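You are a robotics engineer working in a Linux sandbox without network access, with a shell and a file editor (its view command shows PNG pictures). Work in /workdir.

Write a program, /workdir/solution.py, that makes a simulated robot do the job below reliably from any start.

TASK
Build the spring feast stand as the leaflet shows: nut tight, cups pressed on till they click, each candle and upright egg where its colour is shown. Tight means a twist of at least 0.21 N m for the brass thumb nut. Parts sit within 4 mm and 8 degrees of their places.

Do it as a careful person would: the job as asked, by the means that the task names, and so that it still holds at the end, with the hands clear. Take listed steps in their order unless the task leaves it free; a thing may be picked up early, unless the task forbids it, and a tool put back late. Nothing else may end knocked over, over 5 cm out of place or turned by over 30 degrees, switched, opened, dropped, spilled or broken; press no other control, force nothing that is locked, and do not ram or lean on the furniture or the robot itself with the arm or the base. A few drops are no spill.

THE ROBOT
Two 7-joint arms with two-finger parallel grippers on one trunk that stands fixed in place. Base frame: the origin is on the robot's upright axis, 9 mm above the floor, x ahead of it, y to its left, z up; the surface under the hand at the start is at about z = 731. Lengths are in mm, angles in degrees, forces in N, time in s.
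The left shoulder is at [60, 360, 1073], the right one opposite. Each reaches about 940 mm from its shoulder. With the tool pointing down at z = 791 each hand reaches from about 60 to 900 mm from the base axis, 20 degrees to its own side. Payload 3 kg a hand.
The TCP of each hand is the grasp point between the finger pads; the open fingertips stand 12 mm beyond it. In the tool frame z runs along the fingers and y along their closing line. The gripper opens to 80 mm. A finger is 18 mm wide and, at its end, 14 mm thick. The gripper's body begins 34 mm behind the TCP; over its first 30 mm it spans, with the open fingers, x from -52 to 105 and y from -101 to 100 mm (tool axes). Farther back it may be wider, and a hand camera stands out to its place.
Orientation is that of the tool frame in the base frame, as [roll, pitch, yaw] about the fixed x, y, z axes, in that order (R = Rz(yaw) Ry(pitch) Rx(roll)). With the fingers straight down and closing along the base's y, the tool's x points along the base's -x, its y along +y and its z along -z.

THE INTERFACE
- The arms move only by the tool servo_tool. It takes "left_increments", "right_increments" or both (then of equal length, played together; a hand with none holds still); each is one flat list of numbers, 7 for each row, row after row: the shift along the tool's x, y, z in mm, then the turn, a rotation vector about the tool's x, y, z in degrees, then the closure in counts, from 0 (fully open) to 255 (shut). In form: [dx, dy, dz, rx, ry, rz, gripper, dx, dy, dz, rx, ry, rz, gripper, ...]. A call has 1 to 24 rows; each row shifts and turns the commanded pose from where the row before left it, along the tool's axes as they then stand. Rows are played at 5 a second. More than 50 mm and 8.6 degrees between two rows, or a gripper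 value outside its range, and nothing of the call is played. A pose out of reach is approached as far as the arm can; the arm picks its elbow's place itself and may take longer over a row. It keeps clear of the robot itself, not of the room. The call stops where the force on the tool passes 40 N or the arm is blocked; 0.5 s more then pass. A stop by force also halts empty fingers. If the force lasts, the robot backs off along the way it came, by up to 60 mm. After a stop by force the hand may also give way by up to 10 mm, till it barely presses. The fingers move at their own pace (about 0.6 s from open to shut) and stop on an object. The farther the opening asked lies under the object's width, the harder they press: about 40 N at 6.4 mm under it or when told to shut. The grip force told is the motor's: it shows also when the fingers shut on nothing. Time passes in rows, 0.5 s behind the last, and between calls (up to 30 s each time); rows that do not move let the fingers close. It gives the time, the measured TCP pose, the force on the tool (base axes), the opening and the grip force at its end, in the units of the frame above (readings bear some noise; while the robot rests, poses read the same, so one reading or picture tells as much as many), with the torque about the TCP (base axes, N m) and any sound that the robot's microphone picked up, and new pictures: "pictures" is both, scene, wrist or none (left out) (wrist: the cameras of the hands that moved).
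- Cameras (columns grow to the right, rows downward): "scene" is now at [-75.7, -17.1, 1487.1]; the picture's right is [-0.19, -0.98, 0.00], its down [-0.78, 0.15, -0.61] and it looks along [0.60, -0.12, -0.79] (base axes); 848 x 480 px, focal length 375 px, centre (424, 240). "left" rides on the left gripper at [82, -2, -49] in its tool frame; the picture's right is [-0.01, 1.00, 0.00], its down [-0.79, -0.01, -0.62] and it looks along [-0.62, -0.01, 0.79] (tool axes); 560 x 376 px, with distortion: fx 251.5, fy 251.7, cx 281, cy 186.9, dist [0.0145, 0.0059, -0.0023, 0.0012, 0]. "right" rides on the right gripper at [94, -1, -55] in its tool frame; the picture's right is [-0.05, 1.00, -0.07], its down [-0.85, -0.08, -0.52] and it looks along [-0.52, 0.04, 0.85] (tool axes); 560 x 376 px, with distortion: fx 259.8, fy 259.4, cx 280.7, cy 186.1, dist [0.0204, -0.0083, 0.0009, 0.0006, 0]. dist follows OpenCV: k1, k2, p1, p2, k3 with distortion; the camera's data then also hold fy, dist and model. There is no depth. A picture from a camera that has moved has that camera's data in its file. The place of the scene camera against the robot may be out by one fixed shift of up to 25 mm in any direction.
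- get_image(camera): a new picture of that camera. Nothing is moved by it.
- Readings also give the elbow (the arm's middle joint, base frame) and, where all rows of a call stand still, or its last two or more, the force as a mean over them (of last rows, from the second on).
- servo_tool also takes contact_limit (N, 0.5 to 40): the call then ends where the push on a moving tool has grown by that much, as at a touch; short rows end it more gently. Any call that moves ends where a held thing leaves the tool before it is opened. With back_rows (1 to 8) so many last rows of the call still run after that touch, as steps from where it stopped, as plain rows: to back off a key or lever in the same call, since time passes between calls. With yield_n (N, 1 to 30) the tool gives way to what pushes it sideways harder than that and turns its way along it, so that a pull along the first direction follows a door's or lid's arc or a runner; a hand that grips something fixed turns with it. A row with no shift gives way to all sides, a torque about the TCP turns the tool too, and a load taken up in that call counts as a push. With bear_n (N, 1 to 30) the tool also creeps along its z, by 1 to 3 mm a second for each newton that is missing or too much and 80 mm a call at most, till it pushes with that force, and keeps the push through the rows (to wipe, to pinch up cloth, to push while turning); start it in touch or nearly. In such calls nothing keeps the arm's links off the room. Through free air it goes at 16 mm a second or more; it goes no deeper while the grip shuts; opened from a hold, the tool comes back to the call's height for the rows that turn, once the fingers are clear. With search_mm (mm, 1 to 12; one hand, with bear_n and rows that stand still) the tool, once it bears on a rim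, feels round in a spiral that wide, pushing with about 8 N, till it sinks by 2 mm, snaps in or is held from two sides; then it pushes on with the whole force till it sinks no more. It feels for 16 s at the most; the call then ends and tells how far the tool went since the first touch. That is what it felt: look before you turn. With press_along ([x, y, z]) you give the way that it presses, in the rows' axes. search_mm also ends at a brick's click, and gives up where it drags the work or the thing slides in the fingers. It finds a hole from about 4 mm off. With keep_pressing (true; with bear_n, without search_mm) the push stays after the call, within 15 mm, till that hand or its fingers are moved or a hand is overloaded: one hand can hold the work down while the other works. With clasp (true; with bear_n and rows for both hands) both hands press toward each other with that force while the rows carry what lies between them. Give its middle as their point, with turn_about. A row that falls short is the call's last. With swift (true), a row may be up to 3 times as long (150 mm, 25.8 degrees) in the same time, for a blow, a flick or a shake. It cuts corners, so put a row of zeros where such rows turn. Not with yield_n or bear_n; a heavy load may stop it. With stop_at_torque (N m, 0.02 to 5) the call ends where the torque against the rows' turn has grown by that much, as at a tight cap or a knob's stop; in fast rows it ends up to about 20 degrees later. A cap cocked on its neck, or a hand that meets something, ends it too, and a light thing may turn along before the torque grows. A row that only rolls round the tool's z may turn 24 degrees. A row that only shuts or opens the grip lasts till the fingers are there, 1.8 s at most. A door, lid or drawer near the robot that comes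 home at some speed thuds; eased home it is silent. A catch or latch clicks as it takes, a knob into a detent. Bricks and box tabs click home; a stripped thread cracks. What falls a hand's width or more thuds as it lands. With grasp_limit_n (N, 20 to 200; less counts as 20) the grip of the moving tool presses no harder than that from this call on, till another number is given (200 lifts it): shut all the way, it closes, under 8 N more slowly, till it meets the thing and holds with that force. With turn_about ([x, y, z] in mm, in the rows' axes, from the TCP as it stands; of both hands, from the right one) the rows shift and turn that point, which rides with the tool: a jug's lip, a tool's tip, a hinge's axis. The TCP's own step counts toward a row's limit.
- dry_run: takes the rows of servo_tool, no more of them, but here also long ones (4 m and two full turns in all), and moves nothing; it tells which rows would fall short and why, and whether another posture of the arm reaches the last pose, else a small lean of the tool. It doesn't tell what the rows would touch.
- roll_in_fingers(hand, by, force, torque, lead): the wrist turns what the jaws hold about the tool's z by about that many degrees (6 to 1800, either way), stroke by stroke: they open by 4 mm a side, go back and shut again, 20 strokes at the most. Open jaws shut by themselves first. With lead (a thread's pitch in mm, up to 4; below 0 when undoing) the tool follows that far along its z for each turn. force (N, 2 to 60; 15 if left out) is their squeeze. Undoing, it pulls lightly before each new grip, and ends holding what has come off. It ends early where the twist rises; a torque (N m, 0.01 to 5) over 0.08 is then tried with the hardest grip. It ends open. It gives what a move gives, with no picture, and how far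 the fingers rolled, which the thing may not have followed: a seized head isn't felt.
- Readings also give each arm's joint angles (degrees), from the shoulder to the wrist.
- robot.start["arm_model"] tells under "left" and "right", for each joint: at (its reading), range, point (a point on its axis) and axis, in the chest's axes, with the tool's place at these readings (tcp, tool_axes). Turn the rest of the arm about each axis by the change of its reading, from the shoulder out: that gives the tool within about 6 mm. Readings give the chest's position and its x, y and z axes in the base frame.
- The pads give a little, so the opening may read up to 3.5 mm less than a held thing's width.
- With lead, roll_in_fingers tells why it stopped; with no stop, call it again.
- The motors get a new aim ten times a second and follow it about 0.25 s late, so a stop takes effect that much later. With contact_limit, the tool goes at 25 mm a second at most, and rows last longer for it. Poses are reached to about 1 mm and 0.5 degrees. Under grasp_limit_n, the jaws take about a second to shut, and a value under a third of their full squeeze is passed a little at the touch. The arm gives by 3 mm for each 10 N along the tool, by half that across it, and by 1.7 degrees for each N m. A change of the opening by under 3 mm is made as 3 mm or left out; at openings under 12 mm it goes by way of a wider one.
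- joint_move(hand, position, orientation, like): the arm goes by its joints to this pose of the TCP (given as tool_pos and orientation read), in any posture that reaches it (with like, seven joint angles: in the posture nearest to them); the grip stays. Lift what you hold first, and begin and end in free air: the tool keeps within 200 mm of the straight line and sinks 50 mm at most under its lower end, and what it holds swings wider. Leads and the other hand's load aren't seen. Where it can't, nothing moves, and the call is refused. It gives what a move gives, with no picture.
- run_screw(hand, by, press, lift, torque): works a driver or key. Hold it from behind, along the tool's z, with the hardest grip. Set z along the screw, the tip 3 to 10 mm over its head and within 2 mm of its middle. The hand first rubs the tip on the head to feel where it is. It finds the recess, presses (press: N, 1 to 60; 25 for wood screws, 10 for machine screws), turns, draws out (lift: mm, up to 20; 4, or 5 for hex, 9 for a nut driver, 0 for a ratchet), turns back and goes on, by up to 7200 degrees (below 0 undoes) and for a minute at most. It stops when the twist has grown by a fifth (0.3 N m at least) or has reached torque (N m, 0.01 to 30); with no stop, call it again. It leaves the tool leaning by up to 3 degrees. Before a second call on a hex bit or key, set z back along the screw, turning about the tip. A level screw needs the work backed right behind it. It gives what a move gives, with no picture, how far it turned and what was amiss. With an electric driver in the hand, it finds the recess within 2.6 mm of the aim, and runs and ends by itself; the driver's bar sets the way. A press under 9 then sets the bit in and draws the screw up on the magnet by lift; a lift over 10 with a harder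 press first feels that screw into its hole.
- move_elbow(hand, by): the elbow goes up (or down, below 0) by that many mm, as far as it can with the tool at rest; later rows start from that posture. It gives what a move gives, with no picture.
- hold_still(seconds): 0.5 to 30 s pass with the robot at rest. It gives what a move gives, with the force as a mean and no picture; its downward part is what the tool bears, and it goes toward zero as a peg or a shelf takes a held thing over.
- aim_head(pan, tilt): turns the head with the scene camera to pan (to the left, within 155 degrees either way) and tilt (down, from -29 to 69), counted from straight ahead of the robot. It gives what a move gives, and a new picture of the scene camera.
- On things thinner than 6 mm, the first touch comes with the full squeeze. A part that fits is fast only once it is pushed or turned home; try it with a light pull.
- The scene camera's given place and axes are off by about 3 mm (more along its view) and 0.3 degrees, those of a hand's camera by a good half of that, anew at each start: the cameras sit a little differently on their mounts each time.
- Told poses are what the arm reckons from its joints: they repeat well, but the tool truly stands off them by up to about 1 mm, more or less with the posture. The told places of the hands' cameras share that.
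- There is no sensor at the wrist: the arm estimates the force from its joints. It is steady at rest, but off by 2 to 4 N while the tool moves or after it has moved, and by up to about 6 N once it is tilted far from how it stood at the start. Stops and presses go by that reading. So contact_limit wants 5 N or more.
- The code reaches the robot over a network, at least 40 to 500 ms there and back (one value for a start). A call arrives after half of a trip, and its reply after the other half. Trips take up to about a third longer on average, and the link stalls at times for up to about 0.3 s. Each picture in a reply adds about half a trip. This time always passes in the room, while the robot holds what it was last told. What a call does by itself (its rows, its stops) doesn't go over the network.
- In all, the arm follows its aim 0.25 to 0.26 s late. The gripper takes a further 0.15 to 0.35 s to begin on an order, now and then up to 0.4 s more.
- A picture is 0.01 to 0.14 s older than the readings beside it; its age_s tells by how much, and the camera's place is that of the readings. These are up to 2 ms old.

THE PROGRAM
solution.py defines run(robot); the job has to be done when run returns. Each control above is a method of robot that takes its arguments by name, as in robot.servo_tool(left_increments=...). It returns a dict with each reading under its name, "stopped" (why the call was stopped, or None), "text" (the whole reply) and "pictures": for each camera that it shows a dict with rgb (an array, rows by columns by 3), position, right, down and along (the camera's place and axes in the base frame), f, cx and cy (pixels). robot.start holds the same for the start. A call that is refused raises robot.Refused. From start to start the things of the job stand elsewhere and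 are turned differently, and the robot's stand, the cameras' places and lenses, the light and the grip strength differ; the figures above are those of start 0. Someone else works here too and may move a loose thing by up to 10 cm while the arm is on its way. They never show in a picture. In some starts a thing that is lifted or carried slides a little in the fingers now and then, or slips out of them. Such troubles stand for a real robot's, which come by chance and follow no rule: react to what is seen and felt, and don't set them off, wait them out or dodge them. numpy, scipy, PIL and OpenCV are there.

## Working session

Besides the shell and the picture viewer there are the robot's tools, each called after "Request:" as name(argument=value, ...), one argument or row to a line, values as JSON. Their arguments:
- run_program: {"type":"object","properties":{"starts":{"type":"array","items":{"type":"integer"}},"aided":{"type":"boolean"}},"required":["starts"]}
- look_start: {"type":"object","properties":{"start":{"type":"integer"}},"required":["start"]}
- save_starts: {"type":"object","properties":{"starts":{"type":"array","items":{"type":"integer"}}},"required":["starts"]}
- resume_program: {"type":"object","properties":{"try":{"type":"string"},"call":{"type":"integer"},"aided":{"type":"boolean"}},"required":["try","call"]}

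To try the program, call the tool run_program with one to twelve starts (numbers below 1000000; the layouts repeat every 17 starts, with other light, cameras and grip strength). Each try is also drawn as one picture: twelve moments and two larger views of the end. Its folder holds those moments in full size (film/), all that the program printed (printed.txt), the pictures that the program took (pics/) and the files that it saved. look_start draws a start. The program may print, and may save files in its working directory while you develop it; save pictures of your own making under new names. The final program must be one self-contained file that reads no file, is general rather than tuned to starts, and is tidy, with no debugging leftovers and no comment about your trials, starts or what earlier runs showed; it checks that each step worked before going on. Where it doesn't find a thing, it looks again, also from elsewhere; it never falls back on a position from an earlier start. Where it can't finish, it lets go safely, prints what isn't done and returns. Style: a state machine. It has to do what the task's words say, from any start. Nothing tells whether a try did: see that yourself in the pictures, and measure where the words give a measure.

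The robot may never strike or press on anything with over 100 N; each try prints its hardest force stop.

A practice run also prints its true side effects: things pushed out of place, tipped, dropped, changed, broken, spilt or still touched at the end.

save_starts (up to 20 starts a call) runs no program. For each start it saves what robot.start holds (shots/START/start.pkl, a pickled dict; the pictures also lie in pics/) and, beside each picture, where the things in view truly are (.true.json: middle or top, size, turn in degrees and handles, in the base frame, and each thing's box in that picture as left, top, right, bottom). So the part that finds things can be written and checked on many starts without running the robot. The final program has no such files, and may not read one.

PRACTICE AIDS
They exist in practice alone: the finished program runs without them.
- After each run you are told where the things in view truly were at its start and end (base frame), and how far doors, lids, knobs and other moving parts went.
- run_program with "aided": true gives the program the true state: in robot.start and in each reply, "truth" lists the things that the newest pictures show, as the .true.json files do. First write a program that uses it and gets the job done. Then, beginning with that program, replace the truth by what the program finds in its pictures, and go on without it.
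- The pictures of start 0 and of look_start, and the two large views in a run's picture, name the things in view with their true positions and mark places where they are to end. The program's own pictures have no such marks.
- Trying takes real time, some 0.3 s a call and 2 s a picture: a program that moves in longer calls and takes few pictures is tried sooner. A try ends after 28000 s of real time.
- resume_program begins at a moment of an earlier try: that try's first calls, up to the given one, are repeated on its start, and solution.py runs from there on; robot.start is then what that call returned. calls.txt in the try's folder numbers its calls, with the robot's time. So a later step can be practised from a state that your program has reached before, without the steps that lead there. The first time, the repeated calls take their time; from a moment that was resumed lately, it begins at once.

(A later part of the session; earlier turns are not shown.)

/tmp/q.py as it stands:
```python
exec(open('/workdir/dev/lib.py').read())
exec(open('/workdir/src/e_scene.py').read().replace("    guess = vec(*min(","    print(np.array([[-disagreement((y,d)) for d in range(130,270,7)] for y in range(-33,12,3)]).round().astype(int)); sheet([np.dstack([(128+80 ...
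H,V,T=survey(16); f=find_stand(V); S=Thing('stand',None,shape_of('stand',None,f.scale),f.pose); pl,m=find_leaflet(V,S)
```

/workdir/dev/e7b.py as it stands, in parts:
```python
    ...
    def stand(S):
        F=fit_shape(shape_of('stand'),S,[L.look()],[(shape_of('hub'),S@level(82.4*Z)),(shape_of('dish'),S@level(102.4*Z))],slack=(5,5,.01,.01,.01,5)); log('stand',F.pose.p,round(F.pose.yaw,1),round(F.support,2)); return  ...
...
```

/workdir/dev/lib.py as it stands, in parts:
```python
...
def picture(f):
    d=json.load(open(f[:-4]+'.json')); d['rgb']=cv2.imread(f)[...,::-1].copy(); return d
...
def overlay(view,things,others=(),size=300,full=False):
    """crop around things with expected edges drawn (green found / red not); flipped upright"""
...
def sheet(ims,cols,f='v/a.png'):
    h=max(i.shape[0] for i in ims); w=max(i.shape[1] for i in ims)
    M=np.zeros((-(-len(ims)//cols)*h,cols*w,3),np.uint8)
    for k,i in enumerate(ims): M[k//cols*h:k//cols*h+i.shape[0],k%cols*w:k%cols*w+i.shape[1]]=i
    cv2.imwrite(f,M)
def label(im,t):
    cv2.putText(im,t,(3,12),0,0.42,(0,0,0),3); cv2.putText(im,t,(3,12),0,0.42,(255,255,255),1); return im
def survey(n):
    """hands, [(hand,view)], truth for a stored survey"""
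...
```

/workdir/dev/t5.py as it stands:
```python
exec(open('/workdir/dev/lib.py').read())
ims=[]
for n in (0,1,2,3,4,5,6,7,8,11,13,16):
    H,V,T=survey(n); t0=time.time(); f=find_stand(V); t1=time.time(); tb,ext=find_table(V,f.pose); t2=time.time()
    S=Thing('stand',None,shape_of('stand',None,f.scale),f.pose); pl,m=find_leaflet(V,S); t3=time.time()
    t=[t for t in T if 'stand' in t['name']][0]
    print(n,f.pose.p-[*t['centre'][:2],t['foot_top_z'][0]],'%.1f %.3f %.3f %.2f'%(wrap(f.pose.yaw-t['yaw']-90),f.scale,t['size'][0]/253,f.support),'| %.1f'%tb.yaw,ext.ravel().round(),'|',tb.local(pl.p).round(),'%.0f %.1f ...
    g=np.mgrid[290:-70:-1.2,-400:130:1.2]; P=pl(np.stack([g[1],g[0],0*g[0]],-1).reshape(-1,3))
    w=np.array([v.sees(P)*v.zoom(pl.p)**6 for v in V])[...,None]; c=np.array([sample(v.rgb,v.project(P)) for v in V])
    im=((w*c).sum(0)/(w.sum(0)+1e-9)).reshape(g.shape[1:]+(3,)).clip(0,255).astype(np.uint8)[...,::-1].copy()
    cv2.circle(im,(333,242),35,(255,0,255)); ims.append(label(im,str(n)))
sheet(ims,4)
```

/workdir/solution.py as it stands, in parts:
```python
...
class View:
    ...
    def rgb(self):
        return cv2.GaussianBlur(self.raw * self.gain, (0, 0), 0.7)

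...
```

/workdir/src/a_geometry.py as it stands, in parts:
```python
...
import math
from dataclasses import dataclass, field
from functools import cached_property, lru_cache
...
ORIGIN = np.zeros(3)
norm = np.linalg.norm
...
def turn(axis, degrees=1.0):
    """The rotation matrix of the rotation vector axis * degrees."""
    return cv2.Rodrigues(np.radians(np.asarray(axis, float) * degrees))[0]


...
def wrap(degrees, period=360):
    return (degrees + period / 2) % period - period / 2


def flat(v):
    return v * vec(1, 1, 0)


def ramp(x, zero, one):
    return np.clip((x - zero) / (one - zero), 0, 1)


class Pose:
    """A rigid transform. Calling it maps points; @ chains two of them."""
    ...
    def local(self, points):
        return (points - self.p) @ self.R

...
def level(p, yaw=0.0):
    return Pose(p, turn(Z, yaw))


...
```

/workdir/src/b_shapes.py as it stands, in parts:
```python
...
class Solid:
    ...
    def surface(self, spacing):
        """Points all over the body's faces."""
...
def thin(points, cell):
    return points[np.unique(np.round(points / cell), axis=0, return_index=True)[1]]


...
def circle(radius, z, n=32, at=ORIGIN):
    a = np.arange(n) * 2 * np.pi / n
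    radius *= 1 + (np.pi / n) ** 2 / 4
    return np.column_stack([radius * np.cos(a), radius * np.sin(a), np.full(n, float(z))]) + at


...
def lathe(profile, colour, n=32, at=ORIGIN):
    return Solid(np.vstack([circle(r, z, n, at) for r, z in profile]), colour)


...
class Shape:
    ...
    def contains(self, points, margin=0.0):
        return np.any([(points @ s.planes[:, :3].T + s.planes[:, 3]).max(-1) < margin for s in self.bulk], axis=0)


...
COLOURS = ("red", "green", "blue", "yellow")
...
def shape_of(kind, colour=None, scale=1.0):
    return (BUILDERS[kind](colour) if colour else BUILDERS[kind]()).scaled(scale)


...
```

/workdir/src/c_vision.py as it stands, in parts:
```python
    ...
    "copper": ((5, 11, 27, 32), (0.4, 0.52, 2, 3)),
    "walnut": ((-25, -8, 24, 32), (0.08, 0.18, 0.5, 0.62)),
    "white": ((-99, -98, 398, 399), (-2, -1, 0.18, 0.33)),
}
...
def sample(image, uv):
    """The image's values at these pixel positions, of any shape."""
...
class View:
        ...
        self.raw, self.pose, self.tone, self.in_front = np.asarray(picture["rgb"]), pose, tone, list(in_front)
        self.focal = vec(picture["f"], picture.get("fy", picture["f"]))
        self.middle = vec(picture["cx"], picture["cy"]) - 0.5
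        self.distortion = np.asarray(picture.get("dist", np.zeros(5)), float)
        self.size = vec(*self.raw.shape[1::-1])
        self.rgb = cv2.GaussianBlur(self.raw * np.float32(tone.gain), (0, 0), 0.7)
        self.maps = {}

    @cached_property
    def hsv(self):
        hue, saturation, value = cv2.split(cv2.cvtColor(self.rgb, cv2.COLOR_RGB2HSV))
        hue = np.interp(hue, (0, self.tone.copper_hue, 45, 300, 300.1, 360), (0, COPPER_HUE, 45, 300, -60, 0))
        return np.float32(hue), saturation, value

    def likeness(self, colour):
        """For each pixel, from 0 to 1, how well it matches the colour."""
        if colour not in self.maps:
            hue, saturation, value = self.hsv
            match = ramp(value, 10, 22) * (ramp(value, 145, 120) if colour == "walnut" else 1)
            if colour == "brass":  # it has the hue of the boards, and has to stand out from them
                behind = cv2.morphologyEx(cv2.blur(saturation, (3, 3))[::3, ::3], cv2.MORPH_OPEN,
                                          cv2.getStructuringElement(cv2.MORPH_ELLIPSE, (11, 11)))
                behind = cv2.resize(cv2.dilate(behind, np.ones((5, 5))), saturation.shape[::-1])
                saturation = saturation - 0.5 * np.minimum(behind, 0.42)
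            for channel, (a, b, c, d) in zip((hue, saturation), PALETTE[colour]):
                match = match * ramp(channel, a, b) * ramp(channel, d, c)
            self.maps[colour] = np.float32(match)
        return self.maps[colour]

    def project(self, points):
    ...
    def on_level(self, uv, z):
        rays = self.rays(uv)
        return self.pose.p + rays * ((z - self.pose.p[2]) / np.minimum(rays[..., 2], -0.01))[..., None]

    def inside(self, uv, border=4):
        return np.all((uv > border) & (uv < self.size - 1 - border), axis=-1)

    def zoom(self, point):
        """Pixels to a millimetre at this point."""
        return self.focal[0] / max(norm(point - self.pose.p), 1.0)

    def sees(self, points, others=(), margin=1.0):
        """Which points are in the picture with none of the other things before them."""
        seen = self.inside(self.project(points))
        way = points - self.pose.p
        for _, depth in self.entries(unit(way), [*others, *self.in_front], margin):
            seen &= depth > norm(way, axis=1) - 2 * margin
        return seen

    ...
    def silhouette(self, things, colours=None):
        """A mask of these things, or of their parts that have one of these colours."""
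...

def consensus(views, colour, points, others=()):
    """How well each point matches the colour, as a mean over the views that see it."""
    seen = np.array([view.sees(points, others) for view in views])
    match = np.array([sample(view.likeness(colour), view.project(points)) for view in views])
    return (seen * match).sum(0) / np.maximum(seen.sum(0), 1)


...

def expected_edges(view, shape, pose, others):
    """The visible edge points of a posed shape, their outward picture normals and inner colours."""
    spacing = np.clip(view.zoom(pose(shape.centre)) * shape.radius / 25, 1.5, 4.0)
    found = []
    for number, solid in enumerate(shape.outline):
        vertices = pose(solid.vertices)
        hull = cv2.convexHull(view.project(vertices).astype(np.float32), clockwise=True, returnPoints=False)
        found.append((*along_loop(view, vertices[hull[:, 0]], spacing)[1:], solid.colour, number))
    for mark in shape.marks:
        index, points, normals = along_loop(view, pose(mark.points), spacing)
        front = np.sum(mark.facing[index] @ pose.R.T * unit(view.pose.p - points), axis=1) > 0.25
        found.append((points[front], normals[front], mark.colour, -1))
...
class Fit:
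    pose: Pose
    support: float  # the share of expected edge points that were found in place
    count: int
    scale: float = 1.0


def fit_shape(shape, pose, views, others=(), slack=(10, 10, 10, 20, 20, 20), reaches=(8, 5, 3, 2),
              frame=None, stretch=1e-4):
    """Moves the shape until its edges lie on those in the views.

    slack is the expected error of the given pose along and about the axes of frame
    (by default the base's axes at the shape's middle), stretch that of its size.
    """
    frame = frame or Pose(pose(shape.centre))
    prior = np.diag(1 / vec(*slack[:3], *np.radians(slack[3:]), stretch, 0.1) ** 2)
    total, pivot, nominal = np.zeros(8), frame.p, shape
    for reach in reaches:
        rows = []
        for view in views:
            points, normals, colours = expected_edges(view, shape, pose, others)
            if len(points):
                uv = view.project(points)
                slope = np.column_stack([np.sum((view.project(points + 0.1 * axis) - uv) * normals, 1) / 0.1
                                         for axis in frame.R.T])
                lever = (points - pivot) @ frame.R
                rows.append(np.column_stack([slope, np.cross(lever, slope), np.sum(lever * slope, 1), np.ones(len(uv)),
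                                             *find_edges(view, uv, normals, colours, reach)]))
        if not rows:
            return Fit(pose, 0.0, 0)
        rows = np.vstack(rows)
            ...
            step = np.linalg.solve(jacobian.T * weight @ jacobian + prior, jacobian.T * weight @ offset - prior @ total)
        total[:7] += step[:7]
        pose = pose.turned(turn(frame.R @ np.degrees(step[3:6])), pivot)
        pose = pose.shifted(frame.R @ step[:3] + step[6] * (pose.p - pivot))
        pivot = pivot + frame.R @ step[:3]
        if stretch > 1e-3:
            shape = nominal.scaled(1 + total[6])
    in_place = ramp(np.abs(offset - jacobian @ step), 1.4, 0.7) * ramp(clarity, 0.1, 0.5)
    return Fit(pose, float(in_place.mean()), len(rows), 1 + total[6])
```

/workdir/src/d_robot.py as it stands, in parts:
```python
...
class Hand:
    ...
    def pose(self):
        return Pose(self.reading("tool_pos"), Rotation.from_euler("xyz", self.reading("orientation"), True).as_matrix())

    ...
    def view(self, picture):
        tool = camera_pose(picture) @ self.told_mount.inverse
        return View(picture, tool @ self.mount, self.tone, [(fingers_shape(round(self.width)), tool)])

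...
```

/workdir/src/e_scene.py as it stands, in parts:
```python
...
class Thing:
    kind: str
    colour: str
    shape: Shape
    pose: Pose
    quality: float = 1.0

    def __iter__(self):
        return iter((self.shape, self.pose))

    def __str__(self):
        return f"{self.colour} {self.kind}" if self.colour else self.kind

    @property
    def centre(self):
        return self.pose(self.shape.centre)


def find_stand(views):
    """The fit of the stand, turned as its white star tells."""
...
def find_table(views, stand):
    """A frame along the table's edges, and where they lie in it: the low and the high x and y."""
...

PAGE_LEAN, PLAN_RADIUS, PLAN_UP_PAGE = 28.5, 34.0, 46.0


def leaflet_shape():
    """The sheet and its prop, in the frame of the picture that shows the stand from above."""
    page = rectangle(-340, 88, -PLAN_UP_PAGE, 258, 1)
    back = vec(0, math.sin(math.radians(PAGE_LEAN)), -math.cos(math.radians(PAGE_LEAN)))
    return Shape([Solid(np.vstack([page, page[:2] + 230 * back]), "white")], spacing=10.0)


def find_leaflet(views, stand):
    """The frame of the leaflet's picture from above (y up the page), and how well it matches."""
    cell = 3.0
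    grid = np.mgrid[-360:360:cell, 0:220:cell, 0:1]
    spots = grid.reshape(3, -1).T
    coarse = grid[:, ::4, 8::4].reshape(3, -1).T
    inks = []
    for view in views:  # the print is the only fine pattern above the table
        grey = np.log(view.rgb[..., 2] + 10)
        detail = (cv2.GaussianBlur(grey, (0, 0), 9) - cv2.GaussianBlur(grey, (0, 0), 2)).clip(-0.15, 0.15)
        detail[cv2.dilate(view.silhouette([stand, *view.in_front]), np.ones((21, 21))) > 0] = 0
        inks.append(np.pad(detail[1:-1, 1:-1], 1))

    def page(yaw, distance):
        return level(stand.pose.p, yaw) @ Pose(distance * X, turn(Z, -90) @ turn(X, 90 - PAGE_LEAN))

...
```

```bash
cd /workdir && python3 - <<'E'
s=open('/workdir/src/e_scene.py').read()
a=s.index('    for view in views:  # the print'); b=s.index('    def page(')
s=s[:a]+'''    for view in views:  # the print is the only fine pattern of colour above the table
        chroma = np.ptp(view.rgb, axis=2) / (view.rgb.max(2) + 40)
        detail = (cv2.GaussianBlur(chroma, (0, 0), 1.2) - cv2.GaussianBlur(chroma, (0, 0), 5)).clip(-0.05, 0.05)
        detail[cv2.dilate(view.silhouette([stand, *view.in_front]), np.ones((9, 9))) > 0] = 0
        inks.append(np.pad(10 * detail[1:-1, 1:-1], 1))

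'''+s[b:]
s=s.replace('grid[:, ::4, 8::4]','grid[:, ::3, 8::3]')
open('/workdir/src/e_scene.py','w').write(s)
E
sed -i 's/; sheet(\[np.dstack.*in inks\],4)//' /tmp/q.py; python3 /tmp/q.py;  python3 dev/t5.py | cut -d'|' -f3
```

```text
[[289 319 318 313 347 327 330 302 295 256 245 223 204 190 149 132 134 113 112 106]
 [291 257 255 260 298 363 379 379 336 317 280 232 197 190 178 150 134 136 109  91]
 [217 208 199 242 305 359 408 406 368 299 247 220 192 194 179 142 134  93  76  52]
 [154 171 204 249 292 317 355 370 348 340 303 280 251 212 187 139  96  74  51  29]
 [125 165 221 248 276 298 299 335 377 381 334 286 259 200 174 121  80  40  29  25]
 [154 158 184 220 222 245 283 320 378 388 368 291 247 201 154 121  85  49  30  18]
 [176 175 149 150 174 194 258 309 323 396 367 317 259 215 140 109  73  50  33  24]
 [162 137 115 133 146 180 196 258 302 351 388 347 292 229 153  97  78  61  41  37]
 [150 132 119 124 141 156 157 191 235 303 400 401 338 226 160  95  78  51  43  44]
 [178 155 161 138 122 113  94 136 197 261 404 455 382 234 171 110  79  62  48  48]
 [167 181 162 129 128  98 107 117 178 240 372 448 387 262 179 132  84  62  56  47]
 [149 150 145 142 128 135 126 154 177 253 334 384 360 270 195 147 107  81  64  50]
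 [149 140 133 128 145 151 172 185 225 285 326 353 336 249 204 161 118  88  80  54]
 [125 135 127 135 149 180 199 230 276 302 328 348 307 245 211 163 125  96  75  65]
 [112 121 136 135 159 194 220 275 284 307 336 335 310 242 214 172 144 103  84  67]]
 [ 278. -114.   42.] -3 28.5 0.96 t 0.6 0.9 2.2
 [ 254. -166.   42.] 10 28.5 0.97 t 0.6 0.5 1.6
 [236. -95.  42.] 1 28.5 0.98 t 0.6 0.7 2.2
 [231. -86.  42.] -16 28.5 0.98 t 0.6 0.7 2.1
 [ 186. -135.   42.] -4 28.5 0.98 t 0.6 0.7 2.2
 [253. -87.  42.] -2 28.5 0.99 t 0.7 0.6 2.2
 [238. -44.  42.] -11 28.5 0.98 t 0.6 0.6 2.1
 [ 273. -126.   42.] -2 28.5 0.97 t 0.6 0.6 1.9
 [202. -98.  45.] -22 28.5 0.98 t 0.6 0.7 2.1
 [259. -96.  42.] 11 28.5 0.97 t 0.6 0.5 1.6
 [ 219. -114.   42.] -3 28.5 0.97 t 0.6 0.5 1.6
 [ 233. -120.   42.] -4 28.5 0.96 t 0.6 0.6 1.6
```

```bash
cd /workdir && python3 - <<'E'
s=open('/workdir/src/e_scene.py').read()
s=s.replace('def find_leaflet(views, stand):','def find_leaflet(views, stand, table):').replace("return level(stand.pose.p, yaw) @ Pose(distance * X, turn(Z, -90) @ turn(X, 90 - PAGE_LEAN))","return table @ Pose(distance * X, turn(Z, yaw - 90) @ turn(X, 90 - PAGE_LEAN))")
s=s.replace('grid = np.mgrid[-360:360:cell, 0:220:cell, 0:1]','grid = np.mgrid[-150:330:cell, 0:105:cell, 0:1]').replace('coarse = grid[:, ::3, 8::3].reshape','coarse = np.mgrid[-190:190:6.0, 30:240:6.0, 0:1].reshape')
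s+='''

# ---------------------------------------------------------------- loose things

PARTS = [("hub", None, 1), ("arm", None, 4), ("dish", None, 1), ("nut", None, 1), ("cup", None, 4), ("pot", None, 1),
         *((kind, colour, 1) for kind in ("egg", "candle") for colour in COLOURS)]
# The ways in which a part can rest, as rotation vectors, each with the period of its look in yaw.
RESTS = {
    "egg": [(ORIGIN, 0), (90 * Y, 360)],
    "candle": [(ORIGIN, 0), (90 * Y, 360)],
    "pot": [(ORIGIN, 0), (90 * Y, 360)],
    "cup": [(ORIGIN, 0), (115 * Y, 360), (180 * Y, 0)],
    "nut": [(ORIGIN, 0), (180 * Y, 0)],
    "hub": [(ORIGIN, 90), (90 * Y, 180)],
    "dish": [(ORIGIN, 0)],
    "arm": [(6 * Y, 360), (85 * X, 360), (-85 * X, 360)],
}
ALIKE = {"brass": ("brass", "yellow"), "red": ("red", "copper"), "copper": ("copper", "red", "brass"),
         "walnut": ("walnut", "copper", "red", "brass"), "green": ("green",), "blue": ("blue",)}
BOARD_THICKNESS, GOOD_ENOUGH = 8.0, 0.25


def colour_match(shape, points, views, weights):
    """The share of the shape's colours at the points (last axis but one), over the weighted views."""
    total = count = 0
    for view, weight in zip(views, weights):
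        uv = view.project(points)
        seen = weight * view.inside(uv)
        total += np.sum(seen * np.max([sample(view.likeness(c), uv) for c in shape.colours], axis=0), axis=-1)
        count += np.sum(seen, axis=-1)
    return total / np.maximum(count, 10)


def best_views(views, point, radius, others, most=4):
    """The views that show the most of a ball."""
    ball = point + np.vstack([circle(radius, 0, 8), circle(radius / 2, radius / 2, 4)])
    worth = [view.sees(ball, others).mean() ** 2 * view.zoom(point) for view in views]
    return [views[k] for k in np.argsort(worth)[::-1][:most] if worth[k] > max(0.3 * max(worth), 0.05)]


def refit(thing, views, others, **options):
    """The thing as fitted anew to the views, with a quality from its edges and its colour."""
    fit = fit_shape(thing.shape, thing.pose, views, others, **options)
    core = fit.pose(thing.shape.core)
    match = colour_match(thing.shape, core, views, [view.sees(core, others) for view in views])
    return Thing(thing.kind, thing.colour, thing.shape, fit.pose, fit.support * float(ramp(match, 0.1, 0.7)))


def likely_poses(shape, rest, period, spot, views, z):
    """Resting poses near the spot that the colours speak for: (match, pose), one for each half turn."""
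    reach = 0.6 * shape.radius + 6
    offsets = np.mgrid[-reach:reach:11j, -reach:reach:11j, 0:1].reshape(3, -1).T
    scored = []
    for yaw in np.arange(0, max(period, 1), 10):
        R = turn(Z, yaw) @ turn(rest)
        places = flat(spot - R @ shape.centre) + (z - (shape.vertices @ R[2]).min()) * Z + offsets
        match = colour_match(shape, places[:, None] + shape.core[:30] @ R.T, views, np.ones(len(views)))
        scored.append((match.max(), Pose(places[match > 0.97 * match.max() - 1e-9].mean(0), R)))
    return [max(half, key=lambda item: item[0]) for half in (scored[:18], scored[18:]) if half]


class Scene:
    """What is known of the table and of the things on it."""

    def __init__(self, views):
        fit = find_stand(views)
        self.scale = fit.scale
        self.stand = self.thing("stand", None, fit.pose, fit.support)
        self.table, self.bounds = find_table(views, fit.pose)
        self.leaflet = Thing("leaflet", None, leaflet_shape(), *find_leaflet(views, self.stand, self.table))
        self.loose, self.built = [], []

    def thing(self, kind, colour, pose, quality=1.0):
        return Thing(kind, colour, shape_of(kind, colour, self.scale), pose, quality)

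    @property
    def z(self):
        return self.stand.pose.p[2]

    def things(self, *but):
        return [t for t in (self.stand, self.leaflet, *self.built, *self.loose) if t not in but]

    def room(self, points):
        """How far inside the table's outline the points are."""
        xy = self.table.local(points)[..., :2]
        return np.minimum(xy - self.bounds[0], self.bounds[1] - xy).min(-1)

    def identify(self, colour, blob, view, views):
        """The part that best explains a patch of colour in the view, or None."""
        spot = view.on_level(np.median(blob, axis=0), self.z + 28)
        others = self.things()
        views = best_views(views, spot, 25, others)
        guesses = []
        for kind, tint, _ in PARTS if views else ():
            shape = shape_of(kind, tint, self.scale)
            if colour in shape.colours or (colour, tint) == ("brass", "yellow"):
                for rest, period in RESTS[kind]:
                    height = np.ptp(shape.vertices @ turn(rest)[2])
                    spot = view.on_level(np.median(blob, axis=0), self.z + 4 + 0.6 * height)
                    guesses += [(match, self.thing(kind, tint, pose)) for match, pose in
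                                likely_poses(shape, rest, period, spot, views, self.z + 5)]
        found = []
        for match, guess in guesses:
            if match > 0.35:
                tip = 10 if guess.kind == "arm" else 2
                thing = refit(guess, views, others, slack=(10, 10, 5, tip, tip, 15), reaches=(7, 4, 3, 2))
                cover = cv2.dilate(view.silhouette([thing]), np.ones((3, 3)))[blob[:, 1], blob[:, 0]].mean()
                foot = thing.pose(thing.shape.vertices)[:, 2].min() - self.z
                if cover > 0.3 and -7 < foot < 20:
                    found.append((thing.quality * cover, thing))
        return max(found, key=lambda item: item[0], default=(0, None))[1]

    def detect(self, views):
        """Adds the parts that the views show besides the known ones."""
        tried = []
        for colour, alike in ALIKE.items():
            masks = [view.silhouette(self.things(), alike) | view.silhouette(view.in_front) for view in views]
            blobs = [(blob, view) for view, mask in zip(views, masks) for blob in view.blobs(colour, mask)]
            new = []
            for blob, view in sorted(blobs, key=lambda item: -len(item[0])):
                blob = blob[cv2.dilate(view.silhouette(new), np.ones((7, 7)))[blob[:, 1], blob[:, 0]] == 0]
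                if len(blob) < 25:
                    continue
                spot = view.on_level(np.median(blob, axis=0), self.z + 28)
                if (len(blob) < 120 * view.zoom(spot) ** 2 or self.room(spot) < -10
                        or not view.sees(spot[None], [self.leaflet])[0]):
                    continue
                thing = self.identify(colour, blob, view, views)
                tried.append((colour, spot, thing))
                if thing and thing.quality > GOOD_ENOUGH:
                    new.append(thing)
                    self.loose.append(thing)
        return tried
'''
open('/workdir/src/e_scene.py','w').write(s)
E
cat > dev/t6.py <<'E'
exec(open('/workdir/dev/lib.py').read())
from collections import Counter
ims=[]
for n in map(int,sys.argv[1:]):
    H,V,T=survey(n); sc=Scene(V); t0=time.time(); tr=sc.detect(V); t1=time.time()
    C=Counter((t.kind,t.colour) for t in sc.loose)
    print(n,'leaf %.2f t %.0f tried %d'%(sc.leaflet.quality,t1-t0,len(tr or ())),'diff',{f'{c or ""}{k}':C[k,c]-m for k,c,m in PARTS if C[k,c]!=m},'minq',sorted((round(t.quality,2),str(t)) for t in sc.loose)[:3])
    for t in sc.loose:
        m=[x for x in T if x['name'].endswith(t.kind if t.kind!='hub' else 'block') and (t.colour or '') in x['name'] and norm(x['centre']-t.centre)<20]
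        bad=t.kind not in('cup','nut') and not m or t.kind in('cup','nut') and t.pose.tilt>30 or C[t.kind,t.colour]>dict(cup=4,arm=4).get(t.kind,1) and t.quality<.6
        if m: e=t.centre-m[0]['centre']; bad=norm(e)>5 or abs(t.pose.tilt-m[0]['tilt'])>10 or t.kind=='arm' and abs(wrap(t.pose.yaw-m[0]['yaw']))>6
        if bad:
            print('   ',t,t.centre.round(),'tilt %.0f q %.2f'%(t.pose.tilt,t.quality),(e.round(),m[0]['tilt'],round(wrap(t.pose.yaw-m[0]['yaw']))) if m else '')
            ims+=[label(overlay(v,[t],sc.things(t),150),f'{n} {t} {t.quality:.2f}') for v in (best_views(V,t.centre,25,sc.things(t))*2)[:2]]
if ims: sheet(ims[:60],10)
E
python3 dev/t6.py 1 11 13 16
```

```text
1 leaf 0.97 t 17 tried 67 diff {'hub': 1, 'arm': 1} minq [(0.27, 'hub'), (0.3, 'pot'), (0.58, 'nut')]
    arm [ 741. -153.  751.] tilt 12 q 0.74 
    pot [656. 108. 758.] tilt 91 q 0.30 
    hub [ 717. -154.  761.] tilt 90 q 0.27 
11 leaf 0.97 t 18 tried 49 diff {'arm': 1, 'dish': 1, 'cup': 1} minq [(0.27, 'arm'), (0.27, 'cup'), (0.27, 'hub')]
    arm [417. 284. 760.] tilt 7 q 0.27 (array([ 6., 16., -3.]), 0, 3)
    cup [ 650. -232.  768.] tilt 114 q 0.27 
    dish [810. 165. 750.] tilt 1 q 0.64 
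    hub [408. 351. 759.] tilt 1 q 0.27 (array([ 7.,  5., -1.]), 0, -154)
13 leaf 0.98 t 12 tried 41 diff {'hub': 1, 'arm': 1} minq [(0.26, 'hub'), (0.28, 'arm'), (0.67, 'pot')]
    cup [ 326. -616.  764.] tilt 115 q 0.96 
    arm [641. 263. 761.] tilt 60 q 0.28 
    red egg [ 488. -604.  777.] tilt 1 q 0.76 (array([-2.,  5.,  7.]), 0, -120)
    hub [770. -98. 776.] tilt 90 q 0.26 
    blue egg [ 310. -495.  776.] tilt 0 q 0.70 (array([2., 2., 6.]), 0, -33)
16 leaf 0.97 t 14 tried 45 diff {'cup': 1} minq [(0.43, 'red egg'), (0.47, 'cup'), (0.65, 'blue egg')]
    cup [ 449. -215.  745.] tilt 179 q 0.82 
    cup [788.  11. 747.] tilt 115 q 0.47 
    red egg [ 721. -181.  748.] tilt 90 q 0.43 (array([ 1., -7., -1.]), 99, -73)
```

View /workdir/v/a.png

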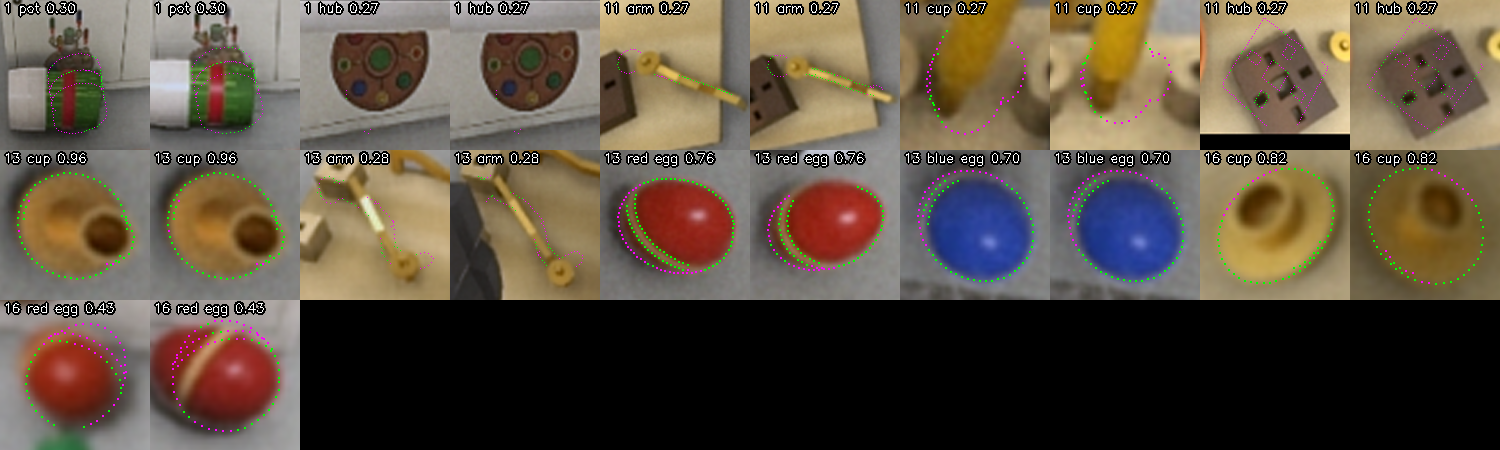

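```bash
cd /workdir && python3 - <<'E'
s=open('/workdir/src/c_vision.py').read()
s=s.replace('''    spacing = np.clip(view.zoom(pose(shape.centre)) * shape.radius / 25, 1.5, 4.0)
    found = []''','''    spacing, found = edge_spacing(view, shape, pose), []''')
s=s.replace('def expected_edges(','''def edge_spacing(view, shape, pose):
    return np.clip(view.zoom(pose(shape.centre)) * shape.radius / 25, 1.5, 4.0)


def expected_edges(''')
s=s.replace('''    support: float  # the share of expected edge points that were found in place
    count: int''','''    support: float  # the share of the expected edges that was found in place
    length: float  # of the expected edges, in pixels''')
s=s.replace('''        rows = []
        for view in views:
            points, normals, colours = expected_edges(view, shape, pose, others)
            if len(points):
''','''        rows, length = [], 0.0
        for view in views:
            points, normals, colours = expected_edges(view, shape, pose, others)
            if len(points):
                length += len(points) * edge_spacing(view, shape, pose)
''').replace('float(in_place.mean()), len(rows), 1','float(in_place.mean()), length, 1')
open('/workdir/src/c_vision.py','w').write(s)
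s=open('/workdir/src/e_scene.py').read()
s=s.replace('''    quality: float = 1.0

    def __iter__''','''    quality: float = 1.0  # how well it fits the pictures, from 0 to 1
    evidence: float = 0.0  # grows with that and with the length of the edges that it explains

    def __iter__''')
a=s.index('def refit('); b=s.index('class Scene')
s=s[:a]+'''def refit(thing, views, others, **options):
    """The thing as fitted anew to the views, judged by its edges and its colour."""
    fit = fit_shape(thing.shape, thing.pose, views, others, **options)
    core = fit.pose(thing.shape.core)
    match = colour_match(thing.shape, core, views, [view.sees(core, others) for view in views])
    quality = fit.support * float(ramp(match, 0.1, 0.65) * ramp(fit.length, 20, 60))
    return replace(thing, pose=fit.pose, quality=quality, evidence=quality ** 2 * fit.length)


def likely_poses(shape, rest, period, spot, views, z):
    """Resting poses near the spot that the colours speak for."""
    reach = 0.6 * shape.radius + 6
    offsets = np.mgrid[-reach:reach:13j, -reach:reach:13j, 0:1].reshape(3, -1).T
    scored = []
    for yaw in np.arange(0, max(period, 1), 10):
        R = turn(Z, yaw) @ turn(rest)
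        places = flat(spot - R @ shape.centre) + (z - (shape.vertices @ R[2]).min()) * Z + offsets
        match = colour_match(shape, places[:, None] + shape.core[:30] @ R.T, views, np.ones(len(views)))
        scored.append((match.max(), yaw, Pose(places[match > 0.97 * match.max() - 1e-9].mean(0), R)))
    scored.sort(reverse=True)
    chosen = {}
    for match, yaw, pose in scored:
        if match > max(0.3, 0.75 * scored[0][0]) and all(abs(wrap(yaw - other, period)) > 15 + period / 40 for other in chosen):
            chosen[yaw] = pose
    return list(chosen.values())


'''+s[b:]
a=s.index('    def identify('); b=s.index('    def detect(')
s=s[:a]+'''    def guesses(self, colour, pixel, view, views, usual):
        """Parts of the colour that may lie at the pixel, resting in the usual way or in the others."""
        for kind, tint, _ in PARTS:
            shape = shape_of(kind, tint, self.scale)
            if colour in shape.colours or (colour, tint) == ("brass", "yellow"):
                for rest, period in RESTS[kind][:1] if usual else RESTS[kind][1:]:
                    spot = view.on_level(pixel, self.z + 4 + 0.6 * np.ptp(shape.vertices @ turn(rest)[2]))
                    for pose in likely_poses(shape, rest, period, spot, views, self.z + 4):
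                        yield self.thing(kind, tint, pose)

    def settle(self, thing, views, others, reaches=(6, 4, 3, 2)):
        """Fits a loose thing; where it could not be resting, it counts for nothing."""
        tip = 10 if thing.kind == "arm" or thing.pose.tilt > 30 else 2
        thing = refit(thing, views, others, slack=(10, 10, 3, tip, tip, 20), reaches=reaches)
        foot = thing.pose(thing.shape.vertices)[:, 2].min() - self.z
        printed = self.leaflet.shape.contains(self.leaflet.pose.local(thing.centre), 4)
        return thing if -7 < foot < 20 and not printed else replace(thing, quality=0.0, evidence=0.0)

    def identify(self, colour, blob, view, views):
        """The part that best explains a patch of colour in the view, or None."""
        def cover(thing):
            return cv2.dilate(view.silhouette([thing]), np.ones((3, 3)))[blob[:, 1], blob[:, 0]].mean()

        def worth(thing):
            return thing.evidence * cover(thing) * (1.3 if thing.pose.tilt < 30 else 1)

        pixel, others, best = np.median(blob, axis=0), self.things(), []
        views = best_views(views, view.on_level(pixel, self.z + 28), 25, others)
        for usual in (True, False) if views else ():
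            rough = [self.settle(guess, views[:2], others, (9, 4)) for guess in self.guesses(colour, pixel, view, views, usual)]
            best += [self.settle(thing, views, others) for thing in sorted(rough, key=worth)[-4:]]
            best = sorted(best, key=worth)[-1:]
            if best and best[0].quality > 0.65 and cover(best[0]) > 0.9:
                break
        return best[0] if best and cover(best[0]) > 0.3 else None

'''+s[b:]
s=s.replace('8.0, 0.25','8.0, 0.35')
open('/workdir/src/e_scene.py','w').write(s)
E
sed -i 's/from dataclasses import dataclass, field/from dataclasses import dataclass, field, replace/' src/a_geometry.py
python3 dev/t6.py 0 2 3 4 5 6 > /tmp/o1 & python3 dev/t6.py 1 11 13 16 7 8; wait; cat /tmp/o1
```

```text
1 leaf 0.97 t 21 tried 73 diff {} minq [(0.62, 'nut'), (0.69, 'cup'), (0.69, 'cup')]
    pot [634. 125. 756.] tilt 82 q 0.73 (array([ 2., -2., -5.]), 91, 94)
11 leaf 0.97 t 17 tried 51 diff {} minq [(0.67, 'pot'), (0.69, 'blue egg'), (0.72, 'dish')]
13 leaf 0.98 t 10 tried 41 diff {'nut': 1} minq [(0.62, 'nut'), (0.66, 'blue egg'), (0.67, 'pot')]
    nut [676. 292. 757.] tilt 133 q 0.62 
    red egg [ 489. -606.  774.] tilt 5 q 0.79 (array([-1.,  3.,  4.]), 0, -119)
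16 leaf 0.97 t 13 tried 50 diff {} minq [(0.66, 'cup'), (0.66, 'pot'), (0.67, 'blue egg')]
7 leaf 0.97 t 36 tried 92 diff {'hub': 3, 'nut': 1, 'pot': 1} minq [(0.36, 'hub'), (0.41, 'pot'), (0.47, 'hub')]
    nut [ 464. -213.  757.] tilt 1 q 0.55 
    pot [236.  62. 783.] tilt 93 q 0.78 
    hub [ 218. -143.  765.] tilt 1 q 0.36 
    hub [ 237. -462.  788.] tilt 96 q 0.47 
    hub [ 245. -315.  778.] tilt 66 q 0.65 
    pot [249.  98. 800.] tilt 5 q 0.41 (array([-2., -4.,  9.]), 0, 137)
8 leaf 0.98 t 16 tried 42 diff {} minq [(0.47, 'cup'), (0.55, 'nut'), (0.56, 'blue egg')]
0 leaf 0.97 t 19 tried 70 diff {'cup': 1} minq [(0.44, 'cup'), (0.55, 'pot'), (0.6, 'red candle')]
    cup [ 416. -658.  768.] tilt 2 q 0.44 
    red egg [ 225. -412.  759.] tilt 104 q 0.69 (array([-7.,  3.,  3.]), 0, -79)
2 leaf 0.99 t 26 tried 82 diff {'hub': 6} minq [(0.35, 'hub'), (0.36, 'pot'), (0.38, 'hub')]
    pot [819. 404. 758.] tilt 90 q 0.36 (array([19.,  1., -0.]), 91, 176)
    hub [281.  83. 743.] tilt 8 q 0.38 
    hub [267. -92. 746.] tilt 7 q 0.35 
    hub [304. 212. 761.] tilt 96 q 0.54 
    hub [266. -78. 747.] tilt 1 q 0.39 
    hub [313. 551. 748.] tilt 2 q 0.38 
    hub [300. 350. 744.] tilt 5 q 0.42 
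3 leaf 0.98 t 18 tried 62 diff {'hub': 2} minq [(0.36, 'hub'), (0.48, 'nut'), (0.52, 'hub')]
    hub [602. 554. 762.] tilt 90 q 0.52 
    hub [287.  11. 766.] tilt 103 q 0.36 
4 leaf 0.98 t 16 tried 54 diff {} minq [(0.49, 'nut'), (0.68, 'pot'), (0.71, 'arm')]
5 leaf 0.98 t 32 tried 88 diff {'hub': 1, 'nut': 1} minq [(0.36, 'hub'), (0.44, 'pot'), (0.57, 'cup')]
    cup [330. -50. 764.] tilt 101 q 0.57 
    hub [286.  68. 759.] tilt 7 q 0.36 
6 leaf 0.98 t 20 tried 69 diff {} minq [(0.66, 'pot'), (0.71, 'cup'), (0.73, 'green egg')]
```

```bash
cd /workdir && python3 - <<'E'
s=open('/workdir/src/c_vision.py').read()
s=s.replace('''    "walnut": ((-25, -8, 24, 32), (0.08, 0.18, 0.5, 0.62)),
''','''    "walnut": ((-15, -2, 24, 32), (0.1, 0.2, 0.5, 0.62)),
    "wood": ((18, 26, 50, 60), (0.12, 0.22, 0.5, 0.62)),
''')
s=s.replace('''def consensus(views, colour, points, others=()):
    """How well each point matches the colour, as a mean over the views that see it."""
    seen = np.array([view.sees(points, others) for view in views])
    match = np.array([sample(view.likeness(colour), view.project(points)) for view in views])
''','''def consensus(views, colour, points, others=()):
    """How well each point matches the colour, or a dark spot, as a mean over the views that see it."""
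    seen = np.array([view.sees(points, others) for view in views])
    match = np.array([sample(view.darkness if colour == "dark" else view.likeness(colour), view.project(points))
                      for view in views])
''')
s=s.replace('''    def likeness(self, colour):''','''    @cached_property
    def darkness(self):
        value = self.hsv[2] + 10
        return 1 - value / cv2.morphologyEx(value, cv2.MORPH_CLOSE, np.ones((11, 11)))

    def likeness(self, colour):''')
open('/workdir/src/c_vision.py','w').write(s)
s=open('/workdir/src/e_scene.py').read()
s=s.replace('''

# ---------------------------------------------------------------- loose things
''','''

def find_fittings(views, table, others):
    """Points on the wooden boards and on their holders, which show by their dark holes."""
    grid = np.mgrid[-230:330:3.0, -660:660:3.0, BOARD_THICKNESS:BOARD_THICKNESS + 1]
    spots = table(grid.reshape(3, -1).T)
    wood = np.uint8(consensus(views, "wood", spots, others) > 0.5).reshape(grid.shape[1:3])
    wood = cv2.morphologyEx(wood, cv2.MORPH_OPEN, np.ones((7, 7)))
    for outline in cv2.findContours(wood, cv2.RETR_EXTERNAL, cv2.CHAIN_APPROX_SIMPLE)[0]:
        cv2.fillConvexPoly(wood, cv2.convexHull(outline), 1)
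    on_board = cv2.dilate(wood, np.ones((3, 3))).ravel() > 0
    dark = np.zeros(wood.shape, np.float32)
    dark.ravel()[on_board] = consensus(views, "dark", spots[on_board] + 16 * Z, others)
    holes = (dark > 0.3) & (dark == cv2.dilate(dark, np.ones((11, 11))))
    holder = lathe([(14, 0), (14, 19)], "wood", 12).surface(5.0)
    return np.vstack([thin(spots[on_board], 5.0), *(hole + holder for hole in spots[holes.ravel()])])


# ---------------------------------------------------------------- loose things
''')
s=s.replace('BOARD_THICKNESS, GOOD_ENOUGH = 8.0, 0.35','GOOD_ENOUGH = 0.35').replace('PAGE_LEAN, PLAN_RADIUS, PLAN_UP_PAGE = 28.5, 34.0, 46.0','PAGE_LEAN, PLAN_RADIUS, PLAN_UP_PAGE = 28.5, 34.0, 46.0\nBOARD_THICKNESS = 8.0')
open('/workdir/src/e_scene.py','w').write(s)
E
cat > dev/t5.py <<'E'
exec(open('/workdir/dev/lib.py').read())
ims=[]
for n in (1,11,13,16):
    H,V,T=survey(n); sc=Scene(V); sc.detect(V); t0=time.time(); F=find_fittings(V,sc.table,sc.things()); print(time.time()-t0,len(F))
    g=np.mgrid[250:-240:-1.5,660:-660:-1.5]; P=sc.table(np.stack([g[0],g[1],0*g[0]+20],-1).reshape(-1,3))
    w=np.array([v.sees(P)/norm(P-v.pose.p,axis=1)**6*1e15 for v in V])[...,None]; c=np.array([sample(v.rgb,v.project(P)) for v in V])
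    im=((w*c).sum(0)/(w.sum(0)+1e-9)).reshape(g.shape[1:]+(3,)).clip(0,255).astype(np.uint8)[...,::-1].copy()
    for p in sc.table.local(F):
        if p[2]<9 and p[0]<250 or p[2]>26: cv2.circle(im,(int((660-p[1])/1.5),int((250-p[0])/1.5)),0,(255,0,0) if p[2]<9 else (255,0,255))
    ims.append(im)
sheet(ims,2)
L=H['left'].linkage; print(L.points.round(),L.axes,L.limits,L.tool.p,L.at)
E
python3 dev/t5.py; ls runs/003_start0 runs/003_start0/pics runs/002_start1/pics | grep -v json | tr '\n' ' '
```

```text
2.9946672916412354 12888
2.816047430038452 15945
2.833894968032837 15000
2.78230357170105 12586
[[  60.  360. 1073.]
 [  60.  360. 1073.]
 [  84.  358. 1388.]
 [ 165.  344. 1382.]
 [ 514.  283. 1212.]
 [ 514.  283. 1212.]
 [ 600.  267. 1105.]] [[ 0.    0.   -1.  ]
 [ 0.09  1.    0.  ]
 [-0.07  0.01 -1.  ]
 [ 0.17  0.99 -0.01]
 [-0.78  0.14  0.61]
 [ 0.17  0.98 -0.  ]
 [ 0.    0.    1.  ]] [[-164.  164.]
 [ -99.   99.]
 [-164.  164.]
 [   6.  174.]
 [-164.  164.]
 [ -33.  179.]
 [-209.  119.]] [ 600.39  267.34 1005.3 ] [  5.29   4.32   4.5  123.39  -0.4   52.3   10.07]
runs/002_start1/pics: 000_left.png 000_right.png 000_scene.png  runs/003_start0: calls.txt film film.png pics printed.txt solution.py  runs/003_start0/pics: 000_left.png 000_right.png 000_scene.png 003_right.png 006_right.png 008_right.png 010_right.png 012_right.png 015_right.png 017_right.png 020_right.png 023_right.png 026_right.png 029_right.png 031_right.png 035_right.png 039_left.png 041_left.png 044_left.png 047_left.png 050_left.png 052_left.png 055_left.png 058_left.png 060_left.png 063_scene.png 
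```

View /workdir/v/a.png

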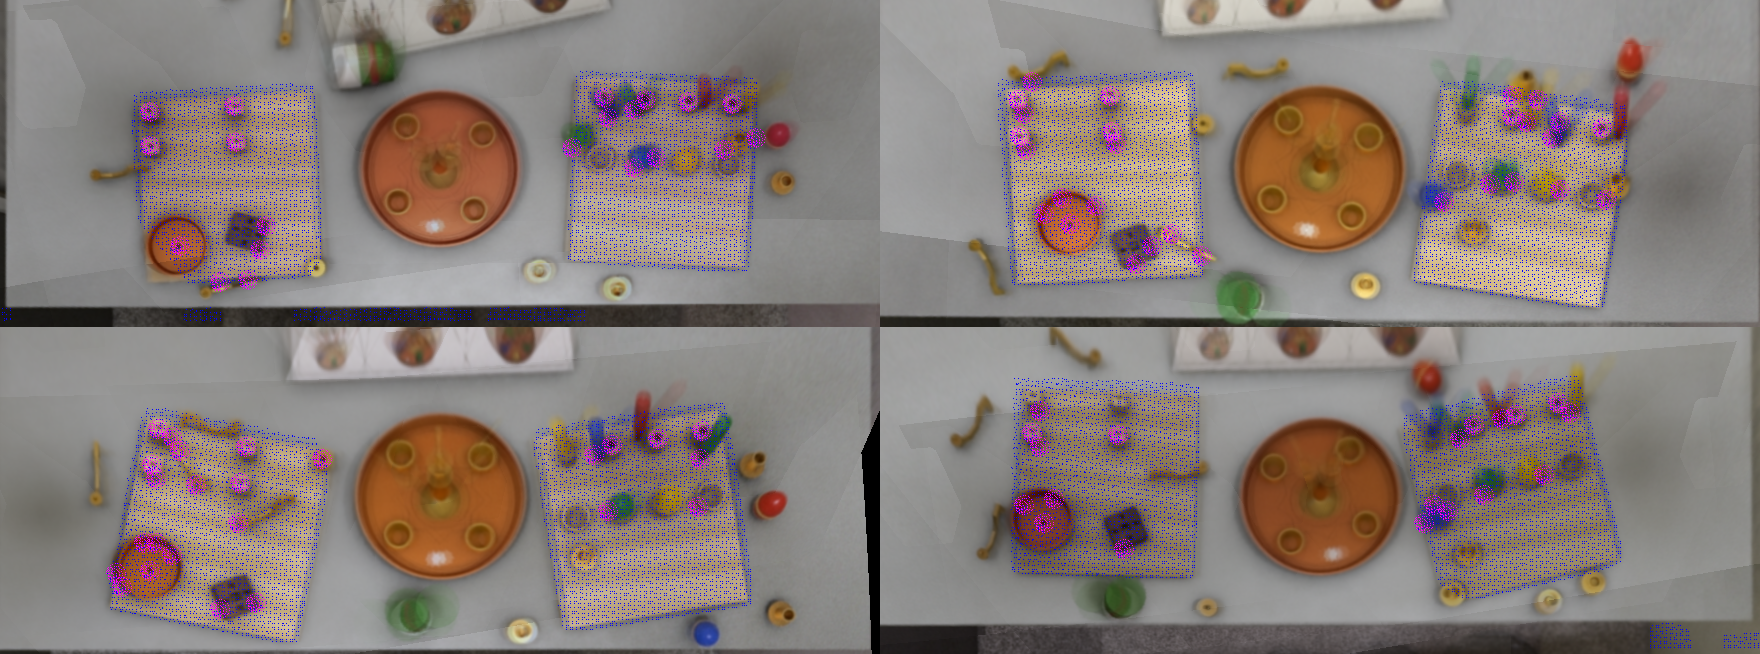

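```bash
cd /workdir && cat > /tmp/q.py <<'E'
exec(open('/workdir/dev/lib.py').read())
ims=[]
for n in (0,1,3,6):
    H,V,T=survey(n); sc=Scene(V); pl=sc.leaflet.pose
    if n==0: V+=[H['right'].view(picture(f)) for f in sorted(glob.glob('runs/003_start0/pics/*right.png'))]
    v=max([v for v in V if v.sees(pl(circle(36,3))).all()],key=lambda v:v.zoom(pl.p)); print(v.zoom(pl.p))
    g=np.mgrid[45:-45:-.25,-45:45:.25]; P=pl(np.stack([g[1],g[0],0*g[0]],-1))
    ims.append((sample(v.rgb,v.project(P))*1.4).clip(0,255).astype(np.uint8)[...,::-1])
sheet(ims,4)
E
python3 /tmp/q.py
```

```text
1.3383924578248052
0.44997292746086576
0.6572103236830615
0.5812371772120977
```

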